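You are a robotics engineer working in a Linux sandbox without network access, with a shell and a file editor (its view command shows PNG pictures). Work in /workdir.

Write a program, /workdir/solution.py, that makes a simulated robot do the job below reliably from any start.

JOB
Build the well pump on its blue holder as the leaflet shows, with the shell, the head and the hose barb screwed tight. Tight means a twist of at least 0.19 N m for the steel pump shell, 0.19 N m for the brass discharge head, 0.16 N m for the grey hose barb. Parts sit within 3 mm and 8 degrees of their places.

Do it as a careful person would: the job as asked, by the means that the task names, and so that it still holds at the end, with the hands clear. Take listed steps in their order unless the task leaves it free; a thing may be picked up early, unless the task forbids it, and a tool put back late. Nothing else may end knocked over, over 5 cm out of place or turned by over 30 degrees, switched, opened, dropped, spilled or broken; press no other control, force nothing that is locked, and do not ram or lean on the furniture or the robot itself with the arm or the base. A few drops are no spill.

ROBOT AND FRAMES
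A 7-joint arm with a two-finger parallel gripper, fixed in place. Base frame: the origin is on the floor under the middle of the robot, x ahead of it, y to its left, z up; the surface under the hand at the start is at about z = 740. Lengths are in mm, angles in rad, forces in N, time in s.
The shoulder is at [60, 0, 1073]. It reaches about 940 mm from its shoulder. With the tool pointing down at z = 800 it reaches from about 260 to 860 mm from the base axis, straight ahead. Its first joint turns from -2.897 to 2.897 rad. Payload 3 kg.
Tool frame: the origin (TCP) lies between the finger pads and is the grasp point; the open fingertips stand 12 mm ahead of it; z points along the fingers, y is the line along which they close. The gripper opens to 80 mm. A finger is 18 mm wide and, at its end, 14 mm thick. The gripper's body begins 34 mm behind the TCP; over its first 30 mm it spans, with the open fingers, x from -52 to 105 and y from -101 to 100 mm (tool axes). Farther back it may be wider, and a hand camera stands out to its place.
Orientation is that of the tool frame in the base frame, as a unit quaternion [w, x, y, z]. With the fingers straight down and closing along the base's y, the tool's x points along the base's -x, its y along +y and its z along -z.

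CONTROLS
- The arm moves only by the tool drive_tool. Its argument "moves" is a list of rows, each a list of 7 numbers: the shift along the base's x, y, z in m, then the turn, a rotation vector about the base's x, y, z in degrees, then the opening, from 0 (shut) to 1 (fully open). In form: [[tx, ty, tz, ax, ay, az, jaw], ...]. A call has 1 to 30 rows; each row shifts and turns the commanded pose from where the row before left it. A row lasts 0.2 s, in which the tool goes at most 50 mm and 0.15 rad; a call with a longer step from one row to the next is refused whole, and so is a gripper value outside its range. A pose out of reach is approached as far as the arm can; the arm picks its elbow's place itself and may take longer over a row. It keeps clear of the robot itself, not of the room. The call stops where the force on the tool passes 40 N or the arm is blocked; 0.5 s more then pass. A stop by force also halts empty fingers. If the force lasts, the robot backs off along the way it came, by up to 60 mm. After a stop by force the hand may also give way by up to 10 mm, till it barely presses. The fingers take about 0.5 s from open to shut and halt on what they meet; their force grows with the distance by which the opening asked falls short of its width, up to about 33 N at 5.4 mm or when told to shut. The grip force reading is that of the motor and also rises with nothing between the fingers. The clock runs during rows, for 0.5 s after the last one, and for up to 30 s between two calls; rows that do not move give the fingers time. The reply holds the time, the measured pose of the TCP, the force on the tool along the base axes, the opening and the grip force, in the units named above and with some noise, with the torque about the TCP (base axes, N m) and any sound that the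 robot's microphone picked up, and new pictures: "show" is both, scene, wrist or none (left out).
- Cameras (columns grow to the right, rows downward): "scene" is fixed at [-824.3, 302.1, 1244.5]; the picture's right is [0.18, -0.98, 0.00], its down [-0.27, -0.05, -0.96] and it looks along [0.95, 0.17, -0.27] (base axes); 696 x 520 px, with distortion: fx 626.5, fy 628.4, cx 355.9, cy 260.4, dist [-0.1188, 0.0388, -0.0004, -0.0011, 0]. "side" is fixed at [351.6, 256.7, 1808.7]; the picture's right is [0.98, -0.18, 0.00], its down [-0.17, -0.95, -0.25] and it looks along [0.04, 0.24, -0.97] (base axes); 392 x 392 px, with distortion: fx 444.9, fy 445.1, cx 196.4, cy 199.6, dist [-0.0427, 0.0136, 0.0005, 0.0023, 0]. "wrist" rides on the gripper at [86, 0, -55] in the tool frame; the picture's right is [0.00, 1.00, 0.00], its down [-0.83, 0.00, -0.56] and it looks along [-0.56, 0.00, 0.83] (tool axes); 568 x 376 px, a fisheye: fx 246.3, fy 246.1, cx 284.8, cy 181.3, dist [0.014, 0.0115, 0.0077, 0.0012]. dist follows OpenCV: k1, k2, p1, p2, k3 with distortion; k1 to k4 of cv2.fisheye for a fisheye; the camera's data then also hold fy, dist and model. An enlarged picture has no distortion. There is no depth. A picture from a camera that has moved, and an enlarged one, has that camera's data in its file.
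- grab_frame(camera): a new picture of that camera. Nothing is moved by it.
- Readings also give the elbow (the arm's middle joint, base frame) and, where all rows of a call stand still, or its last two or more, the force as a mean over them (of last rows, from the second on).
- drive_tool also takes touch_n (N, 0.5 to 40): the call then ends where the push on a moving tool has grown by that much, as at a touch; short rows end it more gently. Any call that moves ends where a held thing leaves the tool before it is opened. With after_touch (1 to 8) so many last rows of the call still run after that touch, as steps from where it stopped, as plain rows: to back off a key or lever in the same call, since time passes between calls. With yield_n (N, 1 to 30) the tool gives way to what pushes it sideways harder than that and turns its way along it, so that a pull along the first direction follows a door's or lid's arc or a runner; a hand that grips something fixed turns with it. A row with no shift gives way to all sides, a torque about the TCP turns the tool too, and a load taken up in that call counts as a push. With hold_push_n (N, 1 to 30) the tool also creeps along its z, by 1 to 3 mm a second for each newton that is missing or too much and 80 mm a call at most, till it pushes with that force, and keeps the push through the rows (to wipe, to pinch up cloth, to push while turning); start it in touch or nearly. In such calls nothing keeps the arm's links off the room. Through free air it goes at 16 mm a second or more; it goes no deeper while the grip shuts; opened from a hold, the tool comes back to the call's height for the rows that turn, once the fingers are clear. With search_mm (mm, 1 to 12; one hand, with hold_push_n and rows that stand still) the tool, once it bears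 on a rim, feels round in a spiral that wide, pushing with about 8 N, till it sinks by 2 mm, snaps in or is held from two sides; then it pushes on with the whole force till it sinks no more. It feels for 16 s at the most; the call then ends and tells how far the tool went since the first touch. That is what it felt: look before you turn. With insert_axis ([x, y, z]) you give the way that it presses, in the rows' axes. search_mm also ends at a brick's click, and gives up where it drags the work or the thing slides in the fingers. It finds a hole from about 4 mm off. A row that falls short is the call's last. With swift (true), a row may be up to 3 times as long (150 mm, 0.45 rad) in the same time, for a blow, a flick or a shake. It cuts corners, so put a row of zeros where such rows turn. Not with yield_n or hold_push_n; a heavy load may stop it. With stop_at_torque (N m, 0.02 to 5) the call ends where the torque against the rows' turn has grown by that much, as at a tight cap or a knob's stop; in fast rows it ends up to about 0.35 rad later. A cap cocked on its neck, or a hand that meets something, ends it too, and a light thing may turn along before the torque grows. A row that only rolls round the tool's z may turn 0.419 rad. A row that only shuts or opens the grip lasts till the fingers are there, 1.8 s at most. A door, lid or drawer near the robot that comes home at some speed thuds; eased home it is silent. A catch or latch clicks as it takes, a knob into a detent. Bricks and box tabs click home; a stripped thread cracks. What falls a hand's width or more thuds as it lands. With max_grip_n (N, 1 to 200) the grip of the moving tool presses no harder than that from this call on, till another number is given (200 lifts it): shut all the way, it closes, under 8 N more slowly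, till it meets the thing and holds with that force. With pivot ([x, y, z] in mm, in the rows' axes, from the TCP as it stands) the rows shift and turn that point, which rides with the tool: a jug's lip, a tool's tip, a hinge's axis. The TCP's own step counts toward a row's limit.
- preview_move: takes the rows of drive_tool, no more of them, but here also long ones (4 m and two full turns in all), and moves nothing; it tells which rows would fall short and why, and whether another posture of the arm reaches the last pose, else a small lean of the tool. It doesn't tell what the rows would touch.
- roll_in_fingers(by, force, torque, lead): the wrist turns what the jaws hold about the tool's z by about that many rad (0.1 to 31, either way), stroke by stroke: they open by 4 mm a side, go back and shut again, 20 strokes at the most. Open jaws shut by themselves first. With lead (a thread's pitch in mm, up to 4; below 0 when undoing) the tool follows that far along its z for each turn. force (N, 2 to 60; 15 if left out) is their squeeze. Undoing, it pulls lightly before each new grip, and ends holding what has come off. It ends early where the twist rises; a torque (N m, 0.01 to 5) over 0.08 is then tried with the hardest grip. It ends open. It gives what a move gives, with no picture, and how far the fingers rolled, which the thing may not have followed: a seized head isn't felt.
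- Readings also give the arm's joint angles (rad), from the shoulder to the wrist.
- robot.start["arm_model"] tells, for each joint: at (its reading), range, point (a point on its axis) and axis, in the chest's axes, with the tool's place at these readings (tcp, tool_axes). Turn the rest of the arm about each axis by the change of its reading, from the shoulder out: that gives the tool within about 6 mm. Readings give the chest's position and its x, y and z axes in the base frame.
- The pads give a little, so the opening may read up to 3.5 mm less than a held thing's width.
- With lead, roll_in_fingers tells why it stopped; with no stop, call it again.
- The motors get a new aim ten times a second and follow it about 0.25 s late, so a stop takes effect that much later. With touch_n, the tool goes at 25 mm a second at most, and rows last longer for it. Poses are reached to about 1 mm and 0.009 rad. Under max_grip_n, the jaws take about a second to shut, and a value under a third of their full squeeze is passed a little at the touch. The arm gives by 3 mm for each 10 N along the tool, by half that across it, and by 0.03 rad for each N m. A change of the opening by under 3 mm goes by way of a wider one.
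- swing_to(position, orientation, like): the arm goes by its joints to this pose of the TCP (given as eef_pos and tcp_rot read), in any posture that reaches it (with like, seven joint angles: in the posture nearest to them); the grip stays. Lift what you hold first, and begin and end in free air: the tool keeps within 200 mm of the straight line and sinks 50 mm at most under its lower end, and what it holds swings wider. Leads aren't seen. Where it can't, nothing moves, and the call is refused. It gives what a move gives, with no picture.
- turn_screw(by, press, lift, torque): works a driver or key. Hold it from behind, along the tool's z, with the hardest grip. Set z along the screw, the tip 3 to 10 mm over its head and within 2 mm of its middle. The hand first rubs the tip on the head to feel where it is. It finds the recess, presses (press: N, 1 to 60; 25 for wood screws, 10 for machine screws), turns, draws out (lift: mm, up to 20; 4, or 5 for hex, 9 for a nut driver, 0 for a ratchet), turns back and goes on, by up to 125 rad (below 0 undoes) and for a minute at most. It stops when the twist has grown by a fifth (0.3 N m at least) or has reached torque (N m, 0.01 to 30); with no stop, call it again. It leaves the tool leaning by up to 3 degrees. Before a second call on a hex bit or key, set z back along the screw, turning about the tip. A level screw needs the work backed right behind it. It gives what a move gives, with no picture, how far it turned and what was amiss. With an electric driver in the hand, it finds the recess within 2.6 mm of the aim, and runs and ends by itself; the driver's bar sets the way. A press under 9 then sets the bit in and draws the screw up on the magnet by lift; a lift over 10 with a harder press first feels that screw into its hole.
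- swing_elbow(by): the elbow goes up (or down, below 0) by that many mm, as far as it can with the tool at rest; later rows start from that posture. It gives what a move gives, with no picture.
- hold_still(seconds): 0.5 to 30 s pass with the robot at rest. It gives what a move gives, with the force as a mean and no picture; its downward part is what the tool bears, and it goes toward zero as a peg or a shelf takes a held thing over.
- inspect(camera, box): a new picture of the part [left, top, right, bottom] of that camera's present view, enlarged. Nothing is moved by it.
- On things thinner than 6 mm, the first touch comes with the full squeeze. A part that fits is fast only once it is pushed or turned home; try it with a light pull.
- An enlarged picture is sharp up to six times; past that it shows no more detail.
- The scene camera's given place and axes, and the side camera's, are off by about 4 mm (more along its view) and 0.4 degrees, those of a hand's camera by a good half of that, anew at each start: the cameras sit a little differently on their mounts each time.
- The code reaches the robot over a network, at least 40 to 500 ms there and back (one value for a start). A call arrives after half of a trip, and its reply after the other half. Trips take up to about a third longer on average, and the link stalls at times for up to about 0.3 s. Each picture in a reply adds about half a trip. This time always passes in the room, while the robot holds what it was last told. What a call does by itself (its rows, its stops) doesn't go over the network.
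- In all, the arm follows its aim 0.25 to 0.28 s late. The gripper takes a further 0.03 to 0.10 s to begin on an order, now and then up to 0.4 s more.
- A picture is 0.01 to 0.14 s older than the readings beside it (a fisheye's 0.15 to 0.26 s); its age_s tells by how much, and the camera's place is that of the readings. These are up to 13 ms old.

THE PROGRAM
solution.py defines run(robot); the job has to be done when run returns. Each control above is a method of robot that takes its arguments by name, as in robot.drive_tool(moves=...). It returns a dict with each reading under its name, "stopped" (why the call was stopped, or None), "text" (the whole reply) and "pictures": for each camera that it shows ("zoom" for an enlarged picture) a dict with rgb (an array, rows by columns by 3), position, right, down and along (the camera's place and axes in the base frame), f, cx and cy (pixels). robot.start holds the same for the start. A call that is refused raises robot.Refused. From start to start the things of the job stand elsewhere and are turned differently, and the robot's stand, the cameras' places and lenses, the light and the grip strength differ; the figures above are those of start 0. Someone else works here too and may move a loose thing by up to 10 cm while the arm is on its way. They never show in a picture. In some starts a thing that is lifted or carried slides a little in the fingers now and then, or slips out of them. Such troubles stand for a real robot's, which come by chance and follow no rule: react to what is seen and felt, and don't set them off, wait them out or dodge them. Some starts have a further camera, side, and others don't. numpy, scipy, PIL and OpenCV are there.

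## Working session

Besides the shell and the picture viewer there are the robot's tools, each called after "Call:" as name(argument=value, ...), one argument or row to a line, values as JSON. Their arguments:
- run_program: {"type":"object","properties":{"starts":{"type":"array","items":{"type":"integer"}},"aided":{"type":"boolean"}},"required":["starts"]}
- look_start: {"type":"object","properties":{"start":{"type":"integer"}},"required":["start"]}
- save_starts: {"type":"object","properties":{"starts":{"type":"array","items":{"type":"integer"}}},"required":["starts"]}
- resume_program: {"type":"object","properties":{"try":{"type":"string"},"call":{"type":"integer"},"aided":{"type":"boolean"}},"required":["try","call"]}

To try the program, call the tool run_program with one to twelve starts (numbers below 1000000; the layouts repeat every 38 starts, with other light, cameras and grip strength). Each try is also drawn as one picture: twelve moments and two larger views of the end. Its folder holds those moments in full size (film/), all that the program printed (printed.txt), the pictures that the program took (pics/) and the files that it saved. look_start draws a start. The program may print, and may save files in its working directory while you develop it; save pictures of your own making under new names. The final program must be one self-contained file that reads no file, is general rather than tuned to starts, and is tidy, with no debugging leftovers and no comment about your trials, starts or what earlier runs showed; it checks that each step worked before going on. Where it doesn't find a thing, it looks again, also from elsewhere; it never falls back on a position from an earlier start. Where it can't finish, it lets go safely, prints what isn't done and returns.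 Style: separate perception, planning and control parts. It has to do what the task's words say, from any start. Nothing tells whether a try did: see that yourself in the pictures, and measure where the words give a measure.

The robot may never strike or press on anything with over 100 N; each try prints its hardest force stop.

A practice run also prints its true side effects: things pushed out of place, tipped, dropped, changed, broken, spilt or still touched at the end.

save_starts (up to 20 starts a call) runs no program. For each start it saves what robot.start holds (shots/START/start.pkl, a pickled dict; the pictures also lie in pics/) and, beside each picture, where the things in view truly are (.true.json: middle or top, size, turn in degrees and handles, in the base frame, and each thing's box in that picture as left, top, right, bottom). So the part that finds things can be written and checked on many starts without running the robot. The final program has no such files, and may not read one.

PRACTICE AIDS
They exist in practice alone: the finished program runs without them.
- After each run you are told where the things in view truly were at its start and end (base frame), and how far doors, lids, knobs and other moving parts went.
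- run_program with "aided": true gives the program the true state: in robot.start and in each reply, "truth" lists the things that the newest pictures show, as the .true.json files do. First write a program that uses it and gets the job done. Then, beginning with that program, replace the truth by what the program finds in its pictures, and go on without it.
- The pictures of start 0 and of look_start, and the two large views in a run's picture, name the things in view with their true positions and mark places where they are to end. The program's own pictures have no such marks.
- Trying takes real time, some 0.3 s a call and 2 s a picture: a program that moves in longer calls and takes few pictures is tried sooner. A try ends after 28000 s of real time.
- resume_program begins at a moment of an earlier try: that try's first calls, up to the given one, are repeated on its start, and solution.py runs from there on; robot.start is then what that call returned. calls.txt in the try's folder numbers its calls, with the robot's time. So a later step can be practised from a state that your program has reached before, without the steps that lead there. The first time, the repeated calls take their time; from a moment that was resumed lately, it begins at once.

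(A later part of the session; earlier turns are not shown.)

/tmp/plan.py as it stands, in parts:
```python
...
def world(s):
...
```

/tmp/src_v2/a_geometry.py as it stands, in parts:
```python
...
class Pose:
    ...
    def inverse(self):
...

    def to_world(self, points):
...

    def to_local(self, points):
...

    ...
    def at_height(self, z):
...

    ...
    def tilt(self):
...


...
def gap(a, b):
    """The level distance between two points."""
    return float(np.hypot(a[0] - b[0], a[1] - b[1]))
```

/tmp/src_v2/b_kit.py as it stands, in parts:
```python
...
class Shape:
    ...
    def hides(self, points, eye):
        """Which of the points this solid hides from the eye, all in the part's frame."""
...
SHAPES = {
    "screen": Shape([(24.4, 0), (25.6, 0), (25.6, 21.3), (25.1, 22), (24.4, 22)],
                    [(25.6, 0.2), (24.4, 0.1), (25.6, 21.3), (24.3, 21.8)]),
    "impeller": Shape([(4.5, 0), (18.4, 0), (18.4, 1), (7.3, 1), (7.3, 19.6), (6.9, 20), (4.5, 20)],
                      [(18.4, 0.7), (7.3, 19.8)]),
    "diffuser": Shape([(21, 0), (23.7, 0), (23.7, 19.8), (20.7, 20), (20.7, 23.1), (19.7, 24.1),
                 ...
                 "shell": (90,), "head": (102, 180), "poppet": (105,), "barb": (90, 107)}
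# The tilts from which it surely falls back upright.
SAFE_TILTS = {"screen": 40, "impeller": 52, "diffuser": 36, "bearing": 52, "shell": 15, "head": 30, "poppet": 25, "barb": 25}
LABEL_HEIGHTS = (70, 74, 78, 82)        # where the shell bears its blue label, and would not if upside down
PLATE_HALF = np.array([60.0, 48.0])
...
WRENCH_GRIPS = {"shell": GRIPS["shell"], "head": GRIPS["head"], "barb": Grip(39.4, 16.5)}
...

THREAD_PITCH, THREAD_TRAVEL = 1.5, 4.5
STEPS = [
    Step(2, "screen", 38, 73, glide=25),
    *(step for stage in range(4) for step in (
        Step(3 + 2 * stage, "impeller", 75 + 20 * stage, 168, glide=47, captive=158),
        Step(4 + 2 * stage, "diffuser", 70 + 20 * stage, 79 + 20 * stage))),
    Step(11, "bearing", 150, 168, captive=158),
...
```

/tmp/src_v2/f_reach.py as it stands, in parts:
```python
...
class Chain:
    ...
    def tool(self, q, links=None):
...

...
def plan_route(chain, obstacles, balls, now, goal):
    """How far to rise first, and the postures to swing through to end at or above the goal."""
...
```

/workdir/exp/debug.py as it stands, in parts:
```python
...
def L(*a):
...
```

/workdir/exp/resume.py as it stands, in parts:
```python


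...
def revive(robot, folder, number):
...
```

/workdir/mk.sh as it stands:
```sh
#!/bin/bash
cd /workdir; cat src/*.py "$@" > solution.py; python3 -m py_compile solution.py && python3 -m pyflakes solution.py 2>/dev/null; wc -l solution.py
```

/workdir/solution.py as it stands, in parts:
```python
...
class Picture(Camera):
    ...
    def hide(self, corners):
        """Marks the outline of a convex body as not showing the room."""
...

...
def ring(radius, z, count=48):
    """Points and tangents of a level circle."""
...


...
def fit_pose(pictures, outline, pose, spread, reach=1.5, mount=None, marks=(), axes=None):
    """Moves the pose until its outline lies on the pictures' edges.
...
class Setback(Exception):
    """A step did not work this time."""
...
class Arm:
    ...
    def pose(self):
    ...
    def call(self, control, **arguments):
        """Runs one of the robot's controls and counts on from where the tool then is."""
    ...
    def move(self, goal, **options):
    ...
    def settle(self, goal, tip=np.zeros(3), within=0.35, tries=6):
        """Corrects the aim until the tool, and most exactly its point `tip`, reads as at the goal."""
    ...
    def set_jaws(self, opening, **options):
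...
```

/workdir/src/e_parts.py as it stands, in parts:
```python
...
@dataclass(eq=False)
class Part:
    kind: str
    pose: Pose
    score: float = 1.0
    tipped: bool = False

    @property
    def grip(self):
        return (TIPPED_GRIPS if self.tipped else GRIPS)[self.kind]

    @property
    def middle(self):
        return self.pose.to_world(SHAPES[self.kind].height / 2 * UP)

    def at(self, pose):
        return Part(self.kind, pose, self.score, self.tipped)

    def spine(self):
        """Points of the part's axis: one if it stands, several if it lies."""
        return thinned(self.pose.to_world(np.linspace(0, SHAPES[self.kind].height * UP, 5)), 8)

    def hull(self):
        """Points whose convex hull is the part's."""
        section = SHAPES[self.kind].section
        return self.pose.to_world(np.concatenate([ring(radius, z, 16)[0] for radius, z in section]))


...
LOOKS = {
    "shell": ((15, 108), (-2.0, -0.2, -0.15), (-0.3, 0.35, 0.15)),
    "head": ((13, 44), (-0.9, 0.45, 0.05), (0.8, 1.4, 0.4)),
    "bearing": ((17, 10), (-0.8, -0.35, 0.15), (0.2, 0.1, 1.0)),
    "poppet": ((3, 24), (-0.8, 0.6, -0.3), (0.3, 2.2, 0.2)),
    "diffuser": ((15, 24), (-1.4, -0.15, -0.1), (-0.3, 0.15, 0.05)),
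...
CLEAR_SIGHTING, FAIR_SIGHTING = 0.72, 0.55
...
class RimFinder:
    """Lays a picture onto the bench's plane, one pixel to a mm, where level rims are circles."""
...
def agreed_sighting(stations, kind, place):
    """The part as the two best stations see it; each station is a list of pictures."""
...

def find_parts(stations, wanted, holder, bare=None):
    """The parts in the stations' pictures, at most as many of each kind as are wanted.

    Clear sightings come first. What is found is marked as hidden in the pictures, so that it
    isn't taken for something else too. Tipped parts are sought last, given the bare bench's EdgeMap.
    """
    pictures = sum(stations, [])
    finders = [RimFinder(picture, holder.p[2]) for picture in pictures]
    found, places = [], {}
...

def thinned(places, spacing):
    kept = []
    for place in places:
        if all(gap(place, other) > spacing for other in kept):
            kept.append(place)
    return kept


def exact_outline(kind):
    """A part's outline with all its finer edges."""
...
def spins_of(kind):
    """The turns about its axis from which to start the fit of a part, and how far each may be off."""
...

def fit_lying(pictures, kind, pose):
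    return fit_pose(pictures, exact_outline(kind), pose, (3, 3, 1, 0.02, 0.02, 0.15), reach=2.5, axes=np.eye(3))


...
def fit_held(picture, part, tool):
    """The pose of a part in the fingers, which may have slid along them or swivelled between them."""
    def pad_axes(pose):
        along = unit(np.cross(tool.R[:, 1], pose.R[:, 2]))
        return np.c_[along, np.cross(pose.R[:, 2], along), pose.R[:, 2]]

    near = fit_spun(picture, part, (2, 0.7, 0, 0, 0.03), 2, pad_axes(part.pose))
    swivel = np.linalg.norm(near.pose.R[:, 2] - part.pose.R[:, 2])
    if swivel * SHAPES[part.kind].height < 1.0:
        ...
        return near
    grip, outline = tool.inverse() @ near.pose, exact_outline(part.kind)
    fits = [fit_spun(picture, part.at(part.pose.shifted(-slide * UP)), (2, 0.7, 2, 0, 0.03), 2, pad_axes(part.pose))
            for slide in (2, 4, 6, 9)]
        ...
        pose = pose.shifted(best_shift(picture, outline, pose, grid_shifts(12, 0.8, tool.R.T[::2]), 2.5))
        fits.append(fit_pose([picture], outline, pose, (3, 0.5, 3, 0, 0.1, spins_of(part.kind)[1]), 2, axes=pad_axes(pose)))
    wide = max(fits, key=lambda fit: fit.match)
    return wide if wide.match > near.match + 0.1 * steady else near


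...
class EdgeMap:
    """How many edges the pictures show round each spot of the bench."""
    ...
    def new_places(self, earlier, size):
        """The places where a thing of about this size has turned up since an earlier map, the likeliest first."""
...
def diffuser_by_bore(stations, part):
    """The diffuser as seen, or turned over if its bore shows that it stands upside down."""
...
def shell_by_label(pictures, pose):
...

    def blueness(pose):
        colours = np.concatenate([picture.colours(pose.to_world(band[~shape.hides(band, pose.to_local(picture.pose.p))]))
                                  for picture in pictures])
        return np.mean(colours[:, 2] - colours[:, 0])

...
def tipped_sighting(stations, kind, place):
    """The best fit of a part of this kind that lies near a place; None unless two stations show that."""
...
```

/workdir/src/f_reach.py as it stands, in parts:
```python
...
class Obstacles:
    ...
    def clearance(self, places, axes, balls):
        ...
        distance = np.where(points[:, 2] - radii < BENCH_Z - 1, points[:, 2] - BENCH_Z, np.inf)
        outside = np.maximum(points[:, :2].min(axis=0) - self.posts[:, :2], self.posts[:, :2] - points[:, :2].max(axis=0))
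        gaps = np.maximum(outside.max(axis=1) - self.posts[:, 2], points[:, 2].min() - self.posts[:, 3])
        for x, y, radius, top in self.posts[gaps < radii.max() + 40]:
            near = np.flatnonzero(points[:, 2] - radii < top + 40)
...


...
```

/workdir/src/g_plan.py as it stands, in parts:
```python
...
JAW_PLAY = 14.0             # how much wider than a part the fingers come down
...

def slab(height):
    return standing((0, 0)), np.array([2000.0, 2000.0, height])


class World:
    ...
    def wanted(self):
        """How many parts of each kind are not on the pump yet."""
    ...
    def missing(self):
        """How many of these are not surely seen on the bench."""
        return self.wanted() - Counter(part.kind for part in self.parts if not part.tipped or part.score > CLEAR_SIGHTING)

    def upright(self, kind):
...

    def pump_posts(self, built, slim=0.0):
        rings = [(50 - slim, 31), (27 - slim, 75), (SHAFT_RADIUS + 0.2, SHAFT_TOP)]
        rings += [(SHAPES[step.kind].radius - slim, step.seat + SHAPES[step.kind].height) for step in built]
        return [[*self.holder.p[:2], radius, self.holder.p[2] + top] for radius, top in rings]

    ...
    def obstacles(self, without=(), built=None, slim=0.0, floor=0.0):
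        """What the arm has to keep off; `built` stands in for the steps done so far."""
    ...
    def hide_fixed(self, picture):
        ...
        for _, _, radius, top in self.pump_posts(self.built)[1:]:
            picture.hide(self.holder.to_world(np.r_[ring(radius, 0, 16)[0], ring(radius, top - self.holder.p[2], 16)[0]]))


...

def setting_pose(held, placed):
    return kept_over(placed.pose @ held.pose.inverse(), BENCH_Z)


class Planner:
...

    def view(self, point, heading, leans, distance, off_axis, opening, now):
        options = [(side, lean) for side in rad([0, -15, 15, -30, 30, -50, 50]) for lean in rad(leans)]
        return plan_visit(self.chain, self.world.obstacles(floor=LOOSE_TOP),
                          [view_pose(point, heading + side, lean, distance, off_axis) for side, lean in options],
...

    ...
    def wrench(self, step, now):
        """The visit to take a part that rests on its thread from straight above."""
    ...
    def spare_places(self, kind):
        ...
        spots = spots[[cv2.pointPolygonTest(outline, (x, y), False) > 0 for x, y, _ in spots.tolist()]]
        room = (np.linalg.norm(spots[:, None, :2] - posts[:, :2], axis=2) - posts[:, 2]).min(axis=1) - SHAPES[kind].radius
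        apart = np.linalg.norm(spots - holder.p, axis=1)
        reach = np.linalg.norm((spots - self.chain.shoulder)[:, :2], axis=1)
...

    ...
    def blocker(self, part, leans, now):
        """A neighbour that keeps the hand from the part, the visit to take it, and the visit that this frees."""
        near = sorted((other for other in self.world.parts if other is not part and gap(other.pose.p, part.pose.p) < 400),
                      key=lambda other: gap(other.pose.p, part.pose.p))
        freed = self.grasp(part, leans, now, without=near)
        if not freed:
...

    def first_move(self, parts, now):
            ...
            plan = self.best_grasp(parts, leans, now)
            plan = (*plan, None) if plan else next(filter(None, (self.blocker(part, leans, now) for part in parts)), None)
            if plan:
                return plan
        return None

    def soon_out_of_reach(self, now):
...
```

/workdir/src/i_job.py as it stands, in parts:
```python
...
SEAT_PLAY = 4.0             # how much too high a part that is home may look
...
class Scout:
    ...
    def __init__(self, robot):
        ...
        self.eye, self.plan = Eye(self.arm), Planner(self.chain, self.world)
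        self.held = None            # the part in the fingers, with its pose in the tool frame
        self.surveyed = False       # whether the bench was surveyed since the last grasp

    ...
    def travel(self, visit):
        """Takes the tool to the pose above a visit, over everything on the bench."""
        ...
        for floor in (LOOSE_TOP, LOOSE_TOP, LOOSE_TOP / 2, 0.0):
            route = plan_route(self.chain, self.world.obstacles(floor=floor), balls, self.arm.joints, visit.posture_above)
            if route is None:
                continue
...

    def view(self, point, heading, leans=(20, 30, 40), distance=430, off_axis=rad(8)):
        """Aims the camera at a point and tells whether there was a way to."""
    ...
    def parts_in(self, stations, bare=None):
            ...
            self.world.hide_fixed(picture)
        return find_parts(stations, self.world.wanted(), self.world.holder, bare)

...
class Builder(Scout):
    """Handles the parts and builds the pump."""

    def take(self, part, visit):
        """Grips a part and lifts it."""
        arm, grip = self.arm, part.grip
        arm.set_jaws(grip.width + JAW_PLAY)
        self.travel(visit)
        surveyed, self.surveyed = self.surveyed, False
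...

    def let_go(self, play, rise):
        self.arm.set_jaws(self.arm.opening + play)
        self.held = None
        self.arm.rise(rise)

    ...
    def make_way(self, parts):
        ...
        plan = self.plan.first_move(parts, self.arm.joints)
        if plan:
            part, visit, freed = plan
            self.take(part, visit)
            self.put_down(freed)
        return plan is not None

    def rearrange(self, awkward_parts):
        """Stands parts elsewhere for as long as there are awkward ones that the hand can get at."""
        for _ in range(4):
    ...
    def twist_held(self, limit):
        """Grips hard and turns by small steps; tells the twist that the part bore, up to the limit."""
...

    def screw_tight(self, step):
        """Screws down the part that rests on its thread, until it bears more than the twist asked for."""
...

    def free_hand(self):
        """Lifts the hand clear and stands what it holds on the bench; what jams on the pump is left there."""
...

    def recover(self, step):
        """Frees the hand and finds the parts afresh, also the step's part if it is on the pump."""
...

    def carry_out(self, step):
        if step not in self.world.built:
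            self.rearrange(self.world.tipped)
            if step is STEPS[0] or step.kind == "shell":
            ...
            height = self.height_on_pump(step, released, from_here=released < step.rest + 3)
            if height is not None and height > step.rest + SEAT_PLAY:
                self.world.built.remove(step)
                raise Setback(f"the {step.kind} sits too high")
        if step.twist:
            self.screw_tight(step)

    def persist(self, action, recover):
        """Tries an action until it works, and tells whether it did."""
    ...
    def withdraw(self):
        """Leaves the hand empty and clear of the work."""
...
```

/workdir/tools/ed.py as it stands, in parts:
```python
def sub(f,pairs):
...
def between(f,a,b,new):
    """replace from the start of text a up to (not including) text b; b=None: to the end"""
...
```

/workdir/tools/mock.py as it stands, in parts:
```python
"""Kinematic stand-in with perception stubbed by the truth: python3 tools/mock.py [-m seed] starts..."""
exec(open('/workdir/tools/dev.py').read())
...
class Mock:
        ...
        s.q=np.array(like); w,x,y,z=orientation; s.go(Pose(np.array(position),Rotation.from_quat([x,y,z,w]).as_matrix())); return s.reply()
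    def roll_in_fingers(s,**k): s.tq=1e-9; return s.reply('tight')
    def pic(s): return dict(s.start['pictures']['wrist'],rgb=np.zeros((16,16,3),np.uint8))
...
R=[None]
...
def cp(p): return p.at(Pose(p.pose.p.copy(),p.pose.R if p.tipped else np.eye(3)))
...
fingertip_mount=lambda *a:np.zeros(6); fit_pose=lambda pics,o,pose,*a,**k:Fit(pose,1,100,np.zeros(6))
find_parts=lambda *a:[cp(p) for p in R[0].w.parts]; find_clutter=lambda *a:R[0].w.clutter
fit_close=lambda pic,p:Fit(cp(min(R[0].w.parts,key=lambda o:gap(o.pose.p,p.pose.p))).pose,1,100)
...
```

```bash
cd /workdir && rm -rf /tmp/src_v3 && cp -r src /tmp/src_v3 && cp solution.py /tmp/solution_v3.py && python3 - <<'E'
import sys; sys.path.insert(0,'tools')
from ed import sub, between
sub('src/b_kit.py',[
('''SAFE_TILTS = {"screen": 40, "impeller": 52, "diffuser": 36, "bearing": 52, "shell": 15, "head": 30, "poppet": 25, "barb": 25}''',
'''SAFE_TILTS = {"screen": 40, "impeller": 52, "diffuser": 36, "bearing": 52,
              "shell": 15, "head": 30, "poppet": 25, "barb": 25}'''),
('''THREAD_PITCH, THREAD_TRAVEL = 1.5, 4.5
''','''THREAD_PITCH, THREAD_TRAVEL = 1.5, 4.5
THREAD_ANGLE = 2 * np.pi * THREAD_TRAVEL / THREAD_PITCH
'''),
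('''# The tilts from which it surely''','''# The tilts, in degrees, from which it surely'''),
])
between('src/e_parts.py','def find_parts(','def thinned(','''class PartSearch:
    """A search for loose parts in the pictures from several stations.

    What is found is marked as hidden in the pictures, so that it isn't taken for something else too.
    Tipped parts are sought only if the EdgeMap of the bare bench is given.
    """

    def __init__(self, stations, holder, bare=None):
        self.stations, self.holder, self.bare = stations, holder, bare
        self.pictures = sum(stations, [])
        self.finders = [RimFinder(picture, holder.p[2]) for picture in self.pictures]
        self.places, self.found = {}, []

    def vacant(self, kind, place):
        """Whether the holder's plate and the parts found so far leave room for this kind at a place."""
        off_plate = (np.abs(self.holder.to_local(place)[:2]) > PLATE_HALF).any()
        return off_plate and all(gap(place, part.middle) > SHAPES[kind].radius + SHAPES[part.kind].radius - 5
                                 for part in self.found)

    def upright_sightings(self, kind):
        if kind not in self.places:
            self.places[kind] = thinned([place for finder in self.finders for place in finder.places(kind)], 3)
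        return [agreed_sighting(self.stations, kind, place) for place in self.places[kind] if self.vacant(kind, place)]

    def tipped_sightings(self, kind):
        places = EdgeMap(self.pictures, self.holder).new_places(self.bare, SHAPES[kind].size)
        return [tipped_sighting(self.stations, kind, place) for place in places[:10]]

    def accept(self, part):
        self.found.append(diffuser_by_bore(self.stations, part) if self.bare and part.kind == "diffuser" else part)
        for picture in self.pictures:
            picture.hide(part.hull())

    def find(self, wanted):
        """At most as many parts of each kind as are wanted: clear sightings first, tipped parts last."""
        def missing(kind):
            return wanted.get(kind, 0) > sum(part.kind == kind for part in self.found)

        for least in np.linspace(CLEAR_SIGHTING, FAIR_SIGHTING, 3):
            for kind in filter(missing, LOOKS):
                parts = self.upright_sightings(kind)
                if self.bare and least == FAIR_SIGHTING:
                    parts += self.tipped_sightings(kind)
                for part in sorted(filter(None, parts), key=lambda part: -part.score):
                    if part.score > least and missing(kind) and (part.tipped or self.vacant(kind, part.pose.p)):
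                        self.accept(part)
                        if part.tipped:
                            break
        return self.found


''')
sub('src/e_parts.py',[
('''def thinned(places, spacing):
    kept = []
    for place in places:
        if all(gap(place, other) > spacing for other in kept):
            kept.append(place)
    return kept


''',''),
('''        fits.append(fit_pose([picture], outline, pose, (3, 0.5, 3, 0, 0.1, spins_of(part.kind)[1]), 2, axes=pad_axes(pose)))
''','''        fits.append(fit_pose([picture], outline, pose, (3, 0.5, 3, 0, 0.1, spin_play), 2, axes=pad_axes(pose)))
'''),
('''    grip, outline = tool.inverse() @ near.pose, exact_outline(part.kind)
''','''    grip, outline, spin_play = tool.inverse() @ near.pose, exact_outline(part.kind), spins_of(part.kind)[1]
'''),
('''    def blueness(pose):
        colours = np.concatenate([picture.colours(pose.to_world(band[~shape.hides(band, pose.to_local(picture.pose.p))]))
                                  for picture in pictures])
        return''','''    def facing_colours(picture, pose):
        return picture.colours(pose.to_world(band[~shape.hides(band, pose.to_local(picture.pose.p))]))

    def blueness(pose):
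        colours = np.concatenate([facing_colours(picture, pose) for picture in pictures])
        return'''),
('''class Part:
    kind: str''','''class Part:
    """A loose part; its pose is that of its foot, and score tells how surely it was seen."""
    kind: str'''),
('''def fit_lying(pictures, kind, pose):
''','''def fit_lying(pictures, kind, pose):
    """The best fit of a part that rests on the bench at about the pose's tilt."""
'''),
])
sub('src/a_geometry.py',[
('''    return float(np.hypot(a[0] - b[0], a[1] - b[1]))
''','''    return float(np.hypot(a[0] - b[0], a[1] - b[1]))


def thinned(places, spacing):
    """The places, in their order, less those that lie within `spacing` of one that is kept."""
    kept = []
    for place in places:
        if all(gap(place, other) > spacing for other in kept):
            kept.append(place)
    return kept
'''),
])
sub('src/f_reach.py',[
('''        outside = np.maximum(points[:, :2].min(axis=0) - self.posts[:, :2], self.posts[:, :2] - points[:, :2].max(axis=0))
        gaps = np.maximum(outside.max(axis=1) - self.posts[:, 2], points[:, 2].min() - self.posts[:, 3])
''','''        low, high = points.min(axis=0), points.max(axis=0)
        outside = np.maximum(low[:2] - self.posts[:, :2], self.posts[:, :2] - high[:2])
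        gaps = np.maximum(outside.max(axis=1) - self.posts[:, 2], low[2] - self.posts[:, 3])
''')])
sub('src/g_plan.py',[
('''        return self.wanted() - Counter(part.kind for part in self.parts if not part.tipped or part.score > CLEAR_SIGHTING)
''','''        sure = [part for part in self.parts if not part.tipped or part.score > CLEAR_SIGHTING]
        return self.wanted() - Counter(part.kind for part in sure)
'''),
('''            picture.hide(self.holder.to_world(np.r_[ring(radius, 0, 16)[0], ring(radius, top - self.holder.p[2], 16)[0]]))
''','''            rims = [ring(radius, z, 16)[0] for z in (0, top - self.holder.p[2])]
            picture.hide(self.holder.to_world(np.concatenate(rims)))
'''),
('''        room = (np.linalg.norm(spots[:, None, :2] - posts[:, :2], axis=2) - posts[:, 2]).min(axis=1) - SHAPES[kind].radius
''','''        gaps = np.linalg.norm(spots[:, None, :2] - posts[:, :2], axis=2) - posts[:, 2]
        room = gaps.min(axis=1) - SHAPES[kind].radius
'''),
('''        near = sorted((other for other in self.world.parts if other is not part and gap(other.pose.p, part.pose.p) < 400),
                      key=lambda other: gap(other.pose.p, part.pose.p))
''','''        apart = {other: gap(other.pose.p, part.pose.p) for other in self.world.parts if other is not part}
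        near = sorted((other for other in apart if apart[other] < 400), key=apart.get)
'''),
('''            plan = (*plan, None) if plan else next(filter(None, (self.blocker(part, leans, now) for part in parts)), None)
            if plan:
                return plan
        return None
''','''            if plan:
                return *plan, None
            for part in parts:
                plan = self.blocker(part, leans, now)
                if plan:
                    return plan
        return None
'''),
('''    def pump_posts(self, built, slim=0.0):
''','''    def pump_posts(self, built, slim=0.0):
        """The holder and the built steps' parts as posts, each thinner by `slim`."""
'''),
('''    def view(self, point, heading, leans, distance, off_axis, opening, now):
''','''    def view(self, point, heading, leans, distance, off_axis, opening, now):
        """The visit from which the camera sees a point, as near to the heading and the first lean as can be."""
'''),
('''def setting_pose(held, placed):
''','''def setting_pose(held, placed):
    """The tool pose that has the held part where `placed` is."""
'''),
('''def slab(height):
''','''def slab(height):
    """A box that covers the whole bench up to a height."""
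'''),
])
sub('src/i_job.py',[
('''            route = plan_route(self.chain, self.world.obstacles(floor=floor), balls, self.arm.joints, visit.posture_above)
''','''            obstacles = self.world.obstacles(floor=floor)
            route = plan_route(self.chain, obstacles, balls, self.arm.joints, visit.posture_above)
'''),
('''        return find_parts(stations, self.world.wanted(), self.world.holder, bare)''',
 '''        return PartSearch(stations, self.world.holder, bare).find(self.world.wanted())'''),
('''        self.held = None            # the part in the fingers, with its pose in the tool frame
''','''        self.held = None            # the part in the fingers, with its pose in the tool frame
'''),
('''    """Handles the parts and builds the pump."""

''','''    """Handles the parts and builds the pump."""

    def __init__(self, robot):
        super().__init__(robot)
        self.rolled = Counter()     # for each screwed step, how far the fingers have rolled its part

'''),
('''            if height is not None and height > step.rest + SEAT_PLAY:
                self.world.built.remove(step)
                raise Setback(f"the {step.kind} sits too high")
''','''            if height is None or height > step.rest + SEAT_PLAY:
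                self.world.built.remove(step)
                raise Setback(f"the {step.kind} does not show in its place on the pump")
'''),
('''    def carry_out(self, step):
''','''    def carry_out(self, step):
        """Does what is left of a step, and checks that its part is in its place."""
'''),
('''    def let_go(self, play, rise):
''','''    def let_go(self, play, rise):
        """Opens the fingers by `play` and lifts the hand."""
'''),
])
between('src/i_job.py','    def screw_tight(self, step):','    def free_hand(self):','''    def roll(self, step, by, torque):
        """Rolls the step's part along its thread, and tells whether the twist rose."""
        reply = self.arm.call("roll_in_fingers", by=by, force=20, torque=torque, lead=np.copysign(THREAD_PITCH, by))
        self.arm.jaw = self.arm.opening
        self.rolled[step] += np.copysign(reply["fingers rolled"], by)
        return bool(reply["stopped"])

    def screw_tight(self, step):
        """Screws down the part that rests on its thread, until it bears more than the twist asked for.

        A part that gets tight too soon sits askew on its thread, and is undone again.
        """
        arm, opening = self.arm, WRENCH_GRIPS[step.kind].width + JAW_PLAY
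        visit = self.plan.wrench(step, arm.joints)
        if visit is None:
            raise Setback(f"the hand cannot get over the {step.kind}")
        arm.set_jaws(opening, max_grip_n=200)
        self.travel(visit)
        arm.move(visit.pose, step=8, touch_n=8)
        arm.settle(visit.pose)
        tight = False
        for _ in range(5):
            if not tight and self.roll(step, 31, 1.6 * step.twist):
                tight = self.twist_held(1.2 * step.twist) >= 1.2 * step.twist
                arm.set_jaws(opening)
        askew = tight and self.rolled[step] < 0.6 * THREAD_ANGLE
        if askew:
            self.roll(step, -self.rolled[step] - 1, 3 * step.twist)
            self.rolled[step] = 0.0
            arm.set_jaws(opening)
        arm.move(arm.aim.at_height(visit.above.p[2]))
        if askew or not tight:
            raise Setback(f"the {step.kind} " + ("gets tight before it is down" if askew else "does not get tight"))

''')
sub('src/i_job.py',[('''        reply = self.arm.call("roll_in_fingers", by=by, force=20, torque=torque, lead=np.copysign(THREAD_PITCH, by))
        self.arm.jaw = self.arm.opening
        self.rolled[step] += np.copysign(reply["fingers rolled"], by)
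''','''        way = 1 if by > 0 else -1
        reply = self.arm.call("roll_in_fingers", by=by, force=20, torque=torque, lead=way * THREAD_PITCH)
        self.arm.jaw = self.arm.opening
        self.rolled[step] += way * abs(reply["fingers rolled"])
''')])
sub('tools/mock.py',[("find_parts=lambda *a:[cp(p) for p in R[0].w.parts];","PartSearch=lambda *a:type('S',(),{'find':lambda s,w:[cp(p) for p in R[0].w.parts]})();"),
("s.tq=1e-9; return s.reply('tight')","s.tq=1e-9; return {**s.reply('tight'),'fingers rolled':18.5}")])
E
./mk.sh; awk 'length>120 {print FILENAME":"FNR": "length}' src/*.py; OMP_NUM_THREADS=1 timeout 500 python3 tools/mock.py 0 34 2>&1 | tail; grep -n "released\|== step 1[235]\|roll_in" runs/036_start64/log.txt | tail -14 | cut -c1-120; sed -n 322,334p runs/036_start64/calls.txt | cut -c1-200
```

```text
2095 solution.py
0 25s 288 OK sc43 di43 di43 di43 ba43 
34 21s 287 OK sc43 di43 di43 di43 im15 di15 ba15 
81:[264 t383.0 c74]   released 130.8 rest 130
89:[288 t417.2 c77]   released 149.7 rest 150
91:[289 t417.2 c77] == step 12 (shell)
98:[316 t462.2 c83]   released 66.8 rest 65
100:[329 t473.6 c84]     roll_in_fingers STOP the twist at the wrist rose to the torque asked for [164.4, 537.6, 891.1] 
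102:[334 t550.5 c84] == step 13 (head)
110:[356 t579.8 c88]   released 166.5 rest 165.5
112:[363 t586.2 c88]     roll_in_fingers STOP None [165.6, 537.8, 933.6] F [0.5, -0.6, 0.2] T [-0.03, -0.01, -0.02] op 7
113:[364 t650.5 c88]     roll_in_fingers STOP the twist at the wrist rose to the torque asked for [165.1, 537.7, 934.0] 
121:[395 t711.5 c90]   released 196.6 rest 195
123:[396 t711.5 c90] == step 15 (barb)
130:[422 t746.0 c94]   released 200.4 rest 199.5
132:[435 t758.1 c95]     roll_in_fingers STOP None [164.8, 537.9, 952.7] F [-0.3, 0.3, 0.3] T [-0.02, -0.01, 0.02] op 59
133:[436 t823.5 c95]     roll_in_fingers STOP the twist at the wrist rose to the torque asked for [165.1, 537.7, 952.7] 
322 468.9 s drive_tool
323 469.7 s drive_tool
324 470.4 s drive_tool
325 471.2 s drive_tool
326 472.0 s drive_tool
327 472.8 s drive_tool
328 473.6 s drive_tool
329 544.8 s roll_in_fingers
330 546.0 s drive_tool
331 547.2 s drive_tool
332 548.4 s drive_tool
333 549.5 s drive_tool
334 550.5 s drive_tool
```

```bash
cd /workdir && cat > exp/undo.py <<'E'


def run(robot):
    global THREAD_ANGLE
    b = revive(robot, '/workdir/runs/036_start64', 12); left = list(STEPS[10:])
    true = THREAD_ANGLE
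    def act():
        global THREAD_ANGLE
        THREAD_ANGLE = true if left[0] in tried else 100
        tried.add(left[0]); b.carry_out(left[0])
    tried = set()
    while left and b.persist(act, lambda: b.recover(left[0])): left.pop(0)
    b.withdraw(); print('left', left); L('END')
E
./mk.sh exp/debug.py exp/resume.py exp/undo.py
```

```text
2190 solution.py
```

Call:
resume_program(
  try="036_start64",
  call=289,
)

```text
start 64: the program ran to its end; ended at 1356 s after 276 calls; force stops 0; side effects: none; picture: runs/037_start64/film.png
truly, at the start (base frame, mm): intake screen middle [43.0, 362.0, 751.0], turned -64.0 degrees; cream impeller middle [272.0, 482.0, 750.0], turned 33.0 degrees; black diffuser middle [134.0, 452.0, 752.0], turned 37.0 degrees; cream impeller middle [256.0, 635.0, 750.0], turned 70.0 degrees; black diffuser middle [64.0, 651.0, 752.0], turned -50.0 degrees; cream impeller middle [15.0, 584.0, 750.0], turned 1.0 degrees; black diffuser middle [313.0, 562.0, 752.0], turned 146.0 degrees; cream impeller middle [178.0, 721.0, 750.0], turned -86.0 degrees; black diffuser middle [-94.0, 529.0, 752.0], turned 98.0 degrees; green top bearing middle [463.0, 341.0, 750.0], turned 128.0 degrees; orange check poppet middle [67.0, 524.0, 752.0], turned 101.0 degrees; steel pump shell middle [-49.0, 642.0, 794.0], turned 92.0 degrees; brass discharge head middle [352.0, 662.0, 762.0], turned 11.0 degrees; grey hose barb middle [366.0, 408.0, 762.0], turned -70.0 degrees
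truly, at the end (base frame, mm): intake screen middle [165.0, 538.0, 789.0], turned -101.0 degrees; cream impeller middle [165.0, 538.0, 825.0], turned 60.0 degrees; black diffuser middle [165.0, 538.0, 862.0], turned 38.0 degrees; cream impeller middle [165.0, 538.0, 865.0], turned 58.0 degrees; black diffuser middle [165.0, 538.0, 842.0], turned -35.0 degrees; cream impeller middle [165.0, 538.0, 885.0], turned 0.0 degrees; black diffuser middle [165.0, 538.0, 822.0], turned 162.0 degrees; cream impeller middle [165.0, 538.0, 845.0], turned -61.0 degrees; black diffuser middle [165.0, 538.0, 882.0], turned 53.0 degrees; green top bearing middle [165.0, 538.0, 900.0], turned 173.0 degrees; orange check poppet middle [165.0, 538.0, 947.0], turned 85.0 degrees; steel pump shell middle [165.0, 538.0, 855.0], turned 63.0 degrees; brass discharge head middle [165.0, 538.0, 923.0], turned 20.0 degrees; grey hose barb middle [165.0, 538.0, 958.0], turned -35.0 degrees; well pump leaflet middle [164.0, 861.0, 873.0], turned -2.0 degrees
Setback: the shell gets tight before it is down.
Setback: the head gets tight before it is down.
Setback: the barb gets tight before it is down.
left []
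```

```bash
cd /workdir && grep "==\|roll_in\|twist\|SETBACK\|axis\|sound\|STOP" runs/037_start64/log.txt | cut -c1-260
```

```text
[0 t417.3 c1] == step 12 (shell)
[22 t453.2 c7]     drive_tool STOP stopped in row 14: the force on the tool changed by as much as was asked; the commanded pose now lies on the row's line, as far along as the tool got [163.4, 538.5, 894.5] F [-0.4, 0.8, -3.2] T [-0.06, -0.05, -0.02] op 53.3 {
[25 t459.1 c7]   axis 0.79 196 [ 0.2 -1.1 64.9] 0.3
[35 t468.9 c8]     roll_in_fingers STOP the twist at the wrist rose to the torque asked for [164.6, 538.1, 890.5] F [0.4, 0.4, -0.5] T [-0.01, -0.01, 0.01] op 68.1 {'fingers rolled': 18.518, 'strokes': 8}
[38 t543.5 c8]   twist 0.23 z [ -0.2  -0.2 151. ]
[40 t544.7 c8]     roll_in_fingers STOP None [164.9, 537.7, 895.9] F [-0.1, -0.5, -0.5] T [0.0, -0.01, 0.01] op 67.6 {'fingers rolled': -17.104, 'strokes': 6}
[42 t612.2 c8] SETBACK carry_out the shell gets tight before it is down
[68 t628.8 c17] == step 12 (shell)
[80 t649.7 c17]     roll_in_fingers STOP the twist at the wrist rose to the torque asked for [165.1, 538.3, 891.1] F [0.3, 0.0, 0.5] T [0.0, 0.0, 0.0] op 67.7 {'fingers rolled': 16.93, 'strokes': 7}
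[83 t713.2 c17]   twist 0.25 z [  0.2   0.2 151.6]
[85 t715.2 c17] == step 13 (head)
[99 t733.9 c20]     drive_tool STOP stopped in row 2: the force on the tool changed by as much as was asked; the commanded pose now lies on the row's line, as far along as the tool got [165.2, 538.1, 943.5] F [-1.2, -0.5, -3.3] T [-0.02, 0.01, 0.02] op 45.5 {}
[107 t744.4 c23]     drive_tool STOP stopped in row 4: the force on the tool changed by as much as was asked; the commanded pose now lies on the row's line, as far along as the tool got [165.3, 538.4, 943.8] F [-0.5, 0.0, -1.8] T [-0.02, 0.03, 0.01] op 45.1 {}
[110 t747.8 c23]   axis 0.9 225 [ -0.1  -0.2 165.9] 0.3
[116 t754.2 c23]     roll_in_fingers STOP None [164.7, 538.0, 933.9] F [0.7, 0.4, 0.6] T [0.0, 0.03, 0.02] op 71.4 {'fingers rolled': 17.104, 'strokes': 6}
[117 t818.4 c23]     roll_in_fingers STOP the twist at the wrist rose to the torque asked for [165.1, 538.0, 933.7] F [-0.1, 0.1, 0.1] T [0.03, 0.01, 0.01] op 71.3 {'fingers rolled': 1.449, 'strokes': 3}
[121 t847.7 c23]   twist 0.31 z [  0.1   0.  194.2]
[123 t848.7 c23]     roll_in_fingers STOP None [164.9, 538.1, 939.4] F [0.3, -0.7, -0.2] T [-0.01, 0.01, -0.01] op 71.9 {'fingers rolled': -16.755, 'strokes': 6}
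[125 t918.6 c23] SETBACK carry_out the head gets tight before it is down
[153 t936.8 c29] == step 13 (head)
[159 t950.3 c29]     roll_in_fingers STOP the twist at the wrist rose to the torque asked for [165.1, 538.0, 935.5] F [-0.1, 0.5, 0.3] T [0.0, -0.02, -0.01] op 71.5 {'fingers rolled': 16.581, 'strokes': 7}
[162 t1017.3 c29]   twist 0.31 z [  0.1   0.  196. ]
[164 t1019.3 c29] == step 14 (poppet)
[190 t1049.6 c31]   axis 0.71 131 [ -0.1   0.2 194.7] 0.4
[190 t1049.6 c31] == step 15 (barb)
[216 t1083.1 c34]     drive_tool STOP stopped in row 5: the force on the tool changed by as much as was asked; the commanded pose now lies on the row's line, as far along as the tool got [164.7, 538.1, 971.9] F [-1.2, -0.1, 0.1] T [-0.01, 0.03, 0.01] op 19.7 {
[219 t1086.8 c35]   axis 0.86 173 [ -0.2   0.7 200.7] 0.1
[225 t1093.7 c35]     roll_in_fingers STOP None [165.1, 537.8, 951.0] F [-0.5, 0.6, 0.4] T [-0.01, -0.01, 0.01] op 60.2 {'fingers rolled': 18.326, 'strokes': 7}
[226 t1159.1 c35]     roll_in_fingers STOP the twist at the wrist rose to the torque asked for [165.4, 537.5, 951.0] F [0.8, -0.2, 0.0] T [0.01, 0.01, 0.0] op 60.1 {'fingers rolled': 0.192, 'strokes': 2}
[229 t1185.1 c35]   twist 0.2 z [  0.4  -0.5 211.5]
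[231 t1186.4 c35]     roll_in_fingers STOP None [164.9, 538.1, 953.9] F [0.9, 0.3, 0.1] T [0.01, -0.02, 0.03] op 60.0 {'fingers rolled': -15.359, 'strokes': 6}
[233 t1255.9 c35] SETBACK carry_out the barb gets tight before it is down
[262 t1274.2 c37] == step 15 (barb)
[268 t1284.4 c37]     roll_in_fingers STOP the twist at the wrist rose to the torque asked for [164.5, 538.1, 952.4] F [0.2, 0.3, 0.7] T [0.0, -0.02, -0.01] op 59.6 {'fingers rolled': 15.341, 'strokes': 7}
[271 t1350.7 c37]   twist 0.27 z [ -0.4   0.1 212.9]
```

```bash
cd /workdir && ./mk.sh exp/debug.py
```

```text
2164 solution.py
```

Call:
run_program(
  starts=[72,73,74,75,76,80],
)

```text
start 72: the program ran to its end; ended at 882 s after 447 calls; force stops 0; side effects: none; picture: runs/038_start72/film.png
truly, at the start (base frame, mm): intake screen middle [437.0, 100.0, 751.0], turned 137.0 degrees; cream impeller middle [621.0, 386.0, 750.0], turned 123.0 degrees; black diffuser middle [478.0, 302.0, 752.0], turned -8.0 degrees; cream impeller middle [341.0, 104.0, 750.0], turned 13.0 degrees; black diffuser middle [325.0, 294.0, 752.0], turned -51.0 degrees; cream impeller middle [704.0, 290.0, 750.0], turned -21.0 degrees; black diffuser middle [354.0, 195.0, 752.0], turned 15.0 degrees; cream impeller middle [503.0, 413.0, 750.0], turned 38.0 degrees; black diffuser middle [382.0, 348.0, 752.0], turned -49.0 degrees; green top bearing middle [521.0, 74.0, 750.0], turned 108.0 degrees; orange check poppet middle [803.0, 209.0, 752.0], turned 119.0 degrees; steel pump shell middle [770.0, 44.0, 794.0], turned -1.0 degrees; brass discharge head middle [546.0, -17.0, 762.0], turned -62.0 degrees; grey hose barb middle [389.0, 41.0, 762.0], turned 26.0 degrees
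truly, at the end (base frame, mm): intake screen middle [568.0, 192.0, 789.0], turned 168.0 degrees; cream impeller middle [568.0, 193.0, 865.0], turned 134.0 degrees; black diffuser middle [568.0, 193.0, 822.0], turned -24.0 degrees; cream impeller middle [568.0, 193.0, 885.0], turned 14.0 degrees; black diffuser middle [568.0, 193.0, 882.0], turned -82.0 degrees; cream impeller middle [568.0, 193.0, 845.0], turned -44.0 degrees; black diffuser middle [568.0, 192.0, 842.0], turned 29.0 degrees; cream impeller middle [568.0, 193.0, 825.0], turned 15.0 degrees; black diffuser middle [568.0, 192.0, 862.0], turned -95.0 degrees; green top bearing middle [568.0, 193.0, 900.0], turned 122.0 degrees; orange check poppet middle [568.0, 193.0, 947.0], turned 112.0 degrees; steel pump shell middle [568.0, 193.0, 855.0], turned 13.0 degrees; brass discharge head middle [568.0, 193.0, 923.0], turned -37.0 degrees; grey hose barb middle [568.0, 193.0, 957.0], turned 33.0 degrees; well pump leaflet middle [862.0, 370.0, 873.0], turned -42.0 degrees
The pump is built and screwed tight.

start 73: the program ran to its end; ended at 927 s after 474 calls; force stops 0; side effects: none; picture: runs/038_start73/film.png
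truly, at the start (base frame, mm): intake screen middle [480.0, 429.0, 751.0], turned 24.0 degrees; cream impeller middle [134.0, 449.0, 750.0], turned 107.0 degrees; black diffuser middle [98.0, 658.0, 752.0], turned 112.0 degrees; cream impeller middle [206.0, 746.0, 750.0], turned -104.0 degrees; black diffuser middle [312.0, 557.0, 752.0], turned 56.0 degrees; cream impeller middle [-20.0, 475.0, 750.0], turned 170.0 degrees; black diffuser middle [8.0, 674.0, 752.0], turned -9.0 degrees; cream impeller middle [-22.0, 540.0, 750.0], turned 99.0 degrees; black diffuser middle [159.0, 526.0, 752.0], turned -109.0 degrees; green top bearing middle [286.0, 741.0, 750.0], turned 51.0 degrees; orange check poppet middle [54.0, 543.0, 752.0], turned 81.0 degrees; steel pump shell middle [492.0, 787.0, 794.0], turned 87.0 degrees; brass discharge head middle [378.0, 690.0, 762.0], turned -42.0 degrees; grey hose barb middle [509.0, 689.0, 762.0], turned 150.0 degrees
truly, at the end (base frame, mm): intake screen middle [215.0, 637.0, 789.0], turned 35.0 degrees; cream impeller middle [215.0, 638.0, 825.0], turned 120.0 degrees; black diffuser middle [215.0, 638.0, 882.0], turned 97.0 degrees; cream impeller middle [215.0, 638.0, 885.0], turned -62.0 degrees; black diffuser middle [215.0, 638.0, 822.0], turned 56.0 degrees; cream impeller middle [215.0, 638.0, 845.0], turned 121.0 degrees; black diffuser middle [215.0, 638.0, 862.0], turned -23.0 degrees; cream impeller middle [215.0, 638.0, 865.0], turned 57.0 degrees; black diffuser middle [215.0, 638.0, 842.0], turned -124.0 degrees; green top bearing middle [215.0, 638.0, 900.0], turned 66.0 degrees; orange check poppet middle [215.0, 638.0, 947.0], turned 62.0 degrees; steel pump shell middle [215.0, 638.0, 855.0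], turned 72.0 degrees; brass discharge head middle [215.0, 638.0, 923.0], turned -48.0 degrees; grey hose barb middle [215.0, 638.0, 958.0], turned 162.0 degrees; well pump leaflet middle [186.0, 913.0, 873.0], turned 1.0 degrees
Setback: the fingers closed to 0.0 mm on the impeller.
The pump is built and screwed tight.

start 74: the program ran to its end; ended at 894 s after 488 calls; force stops 0; side effects: none; picture: runs/038_start74/film.png
truly, at the start (base frame, mm): intake screen middle [217.0, 522.0, 751.0], turned -174.0 degrees; cream impeller middle [297.0, 533.0, 750.0], turned -83.0 degrees; black diffuser middle [31.0, 594.0, 752.0], turned 99.0 degrees; cream impeller middle [386.0, 700.0, 750.0], turned 174.0 degrees; black diffuser middle [278.0, 601.0, 752.0], turned 43.0 degrees; cream impeller middle [156.0, 786.0, 750.0], turned 81.0 degrees; black diffuser middle [73.0, 714.0, 752.0], turned 159.0 degrees; cream impeller middle [371.0, 584.0, 750.0], turned 87.0 degrees; black diffuser middle [261.0, 840.0, 752.0], turned -73.0 degrees; green top bearing middle [614.0, 532.0, 750.0], turned -170.0 degrees; orange check poppet middle [141.0, 693.0, 752.0], turned -117.0 degrees; steel pump shell middle [543.0, 735.0, 794.0], turned -41.0 degrees; brass discharge head middle [454.0, 652.0, 762.0], turned 75.0 degrees; grey hose barb middle [415.0, 505.0, 762.0], turned -76.0 degrees
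truly, at the end (base frame, mm): intake screen middle [265.0, 688.0, 789.0], turned -146.0 degrees; cream impeller middle [265.0, 688.0, 845.0], turned -60.0 degrees; black diffuser middle [265.0, 687.0, 842.0], turned 145.0 degrees; cream impeller middle [265.0, 688.0, 884.0], turned -179.0 degrees; black diffuser middle [265.0, 688.0, 862.0], turned 43.0 degrees; cream impeller middle [265.0, 688.0, 865.0], turned 61.0 degrees; black diffuser middle [265.0, 687.0, 822.0], turned 145.0 degrees; cream impeller middle [265.0, 688.0, 825.0], turned 120.0 degrees; black diffuser middle [265.0, 688.0, 882.0], turned -89.0 degrees; green top bearing middle [265.0, 688.0, 900.0], turned -141.0 degrees; orange check poppet middle [265.0, 688.0, 947.0], turned -133.0 degrees; steel pump shell middle [265.0, 688.0, 855.0], turned -8.0 degrees; brass discharge head middle [265.0, 688.0, 923.0], turned 98.0 degrees; grey hose barb middle [265.0, 688.0, 958.0], turned -55.0 degrees; well pump leaflet middle [303.0, 1012.0, 873.0], turned -6.0 degrees
The pump is built and screwed tight.

start 75: the program ran to its end; ended at 839 s after 406 calls; force stops 0; side effects: none; picture: runs/038_start75/film.png
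truly, at the start (base frame, mm): intake screen middle [372.0, 613.0, 751.0], turned 179.0 degrees; cream impeller middle [217.0, 326.0, 750.0], turned 75.0 degrees; black diffuser middle [168.0, 447.0, 752.0], turned 102.0 degrees; cream impeller middle [429.0, 427.0, 750.0], turned -138.0 degrees; black diffuser middle [60.0, 611.0, 752.0], turned -176.0 degrees; cream impeller middle [174.0, 526.0, 750.0], turned 132.0 degrees; black diffuser middle [146.0, 347.0, 752.0], turned 175.0 degrees; cream impeller middle [36.0, 458.0, 750.0], turned -1.0 degrees; black diffuser middle [34.0, 523.0, 752.0], turned 94.0 degrees; green top bearing middle [537.0, 299.0, 750.0], turned 154.0 degrees; orange check poppet middle [480.0, 521.0, 752.0], turned 108.0 degrees; steel pump shell middle [162.0, 636.0, 794.0], turned -149.0 degrees; brass discharge head middle [554.0, 538.0, 762.0], turned -63.0 degrees; grey hose barb middle [387.0, 366.0, 762.0], turned 3.0 degrees
truly, at the end (base frame, mm): intake screen middle [265.0, 487.0, 789.0], turned -168.0 degrees; cream impeller middle [265.0, 488.0, 865.0], turned 60.0 degrees; black diffuser middle [265.0, 487.0, 882.0], turned 87.0 degrees; cream impeller middle [265.0, 488.0, 825.0], turned -120.0 degrees; black diffuser middle [265.0, 488.0, 862.0], turned 154.0 degrees; cream impeller middle [265.0, 488.0, 885.0], turned -180.0 degrees; black diffuser middle [265.0, 488.0, 822.0], turned -156.0 degrees; cream impeller middle [265.0, 488.0, 845.0], turned 1.0 degrees; black diffuser middle [266.0, 488.0, 842.0], turned 64.0 degrees; green top bearing middle [265.0, 488.0, 900.0], turned -177.0 degrees; orange check poppet middle [265.0, 488.0, 947.0], turned 108.0 degrees; steel pump shell middle [265.0, 488.0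, 855.0], turned -163.0 degrees; brass discharge head middle [265.0, 488.0, 923.0], turned -51.0 degrees; grey hose barb middle [265.0, 488.0, 958.0], turned 20.0 degrees; well pump leaflet middle [218.0, 807.0, 873.0], turned 7.0 degrees
The pump is built and screwed tight.

start 76: the program ran to its end; ended at 914 s after 485 calls; force stops 0; side effects: none; picture: runs/038_start76/film.png
truly, at the start (base frame, mm): intake screen middle [505.0, 456.0, 751.0], turned -171.0 degrees; cream impeller middle [351.0, 505.0, 750.0], turned -106.0 degrees; black diffuser middle [119.0, 549.0, 752.0], turned 6.0 degrees; cream impeller middle [434.0, 495.0, 750.0], turned 140.0 degrees; black diffuser middle [346.0, 426.0, 752.0], turned -150.0 degrees; cream impeller middle [243.0, 694.0, 750.0], turned -176.0 degrees; black diffuser middle [161.0, 707.0, 752.0], turned 1.0 degrees; cream impeller middle [200.0, 501.0, 750.0], turned -19.0 degrees; black diffuser middle [310.0, 710.0, 752.0], turned 100.0 degrees; green top bearing middle [598.0, 412.0, 750.0], turned 138.0 degrees; orange check poppet middle [195.0, 617.0, 752.0], turned -87.0 degrees; steel pump shell middle [496.0, 663.0, 794.0], turned 44.0 degrees; brass discharge head middle [585.0, 550.0, 762.0], turned -167.0 degrees; grey hose barb middle [591.0, 649.0, 762.0], turned 22.0 degrees; blue tape reel middle [-50.0, 453.0, 748.0], turned 0.0 degrees
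truly, at the end (base frame, mm): intake screen middle [364.0, 588.0, 789.0], turned 169.0 degrees; cream impeller middle [365.0, 588.0, 885.0], turned -120.0 degrees; black diffuser middle [365.0, 588.0, 842.0], turned -38.0 degrees; cream impeller middle [365.0, 588.0, 825.0], turned 120.0 degrees; black diffuser middle [365.0, 588.0, 822.0], turned -165.0 degrees; cream impeller middle [365.0, 588.0, 865.0], turned -177.0 degrees; black diffuser middle [366.0, 588.0, 862.0], turned -14.0 degrees; cream impeller middle [365.0, 588.0, 845.0], turned 1.0 degrees; black diffuser middle [366.0, 588.0, 882.0], turned 85.0 degrees; green top bearing middle [365.0, 588.0, 900.0], turned 169.0 degrees; orange check poppet middle [365.0, 588.0, 947.0], turned -106.0 degrees; steel pump shell middle [365.0, 588.0, 855.0], turned 46.0 degrees; brass discharge head middle [365.0, 588.0, 923.0], turned -153.0 degrees; grey hose barb middle [365.0, 588.0, 958.0], turned 52.0 degrees; well pump leaflet middle [332.0, 896.0, 873.0], turned -4.0 degrees
Setback: the screen does not show where it was.
The pump is built and screwed tight.

start 80: the program ran to its end; ended at 985 s after 523 calls; force stops 0; side effects: none; picture: runs/038_start80/film.png
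truly, at the start (base frame, mm): intake screen middle [363.0, 448.0, 751.0], turned -161.0 degrees; cream impeller middle [89.0, 522.0, 750.0], turned 101.0 degrees; black diffuser middle [92.0, 670.0, 752.0], turned -153.0 degrees; cream impeller middle [269.0, 458.0, 750.0], turned -13.0 degrees; black diffuser middle [-5.0, 543.0, 752.0], turned -69.0 degrees; cream impeller middle [257.0, 725.0, 750.0], turned 158.0 degrees; black diffuser middle [0.0, 633.0, 752.0], turned 21.0 degrees; cream impeller middle [151.0, 784.0, 750.0], turned -32.0 degrees; black diffuser middle [-3.0, 716.0, 752.0], turned 59.0 degrees; green top bearing middle [300.0, 534.0, 750.0], turned 169.0 degrees; orange check poppet middle [428.0, 699.0, 752.0], turned -179.0 degrees; steel pump shell middle [406.0, 626.0, 794.0], turned 150.0 degrees; brass discharge head middle [420.0, 545.0, 762.0], turned 171.0 degrees; grey hose barb middle [334.0, 767.0, 762.0], turned 19.0 degrees
truly, at the end (base frame, mm): intake screen middle [215.0, 638.0, 789.0], turned -169.0 degrees; cream impeller middle [215.0, 638.0, 845.0], turned 60.0 degrees; black diffuser middle [215.0, 638.0, 822.0], turned -164.0 degrees; cream impeller middle [215.0, 638.0, 825.0], turned 0.0 degrees; black diffuser middle [215.0, 637.0, 842.0], turned -100.0 degrees; cream impeller middle [215.0, 638.0, 885.0], turned 180.0 degrees; black diffuser middle [215.0, 637.0, 862.0], turned -10.0 degrees; cream impeller middle [215.0, 638.0, 865.0], turned -63.0 degrees; black diffuser middle [215.0, 638.0, 882.0], turned 43.0 degrees; green top bearing middle [215.0, 638.0, 900.0], turned 178.0 degrees; orange check poppet middle [215.0, 638.0, 947.0], turned -170.0 degrees; steel pump shell middle [215.0, 638.0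, 855.0], turned 173.0 degrees; brass discharge head middle [215.0, 638.0, 923.0], turned 179.0 degrees; grey hose barb middle [215.0, 638.0, 957.0], turned 59.0 degrees; well pump leaflet middle [264.0, 962.0, 873.0], turned -1.0 degrees
Setback: the hand was stopped on its way.
The pump is built and screwed tight.
```

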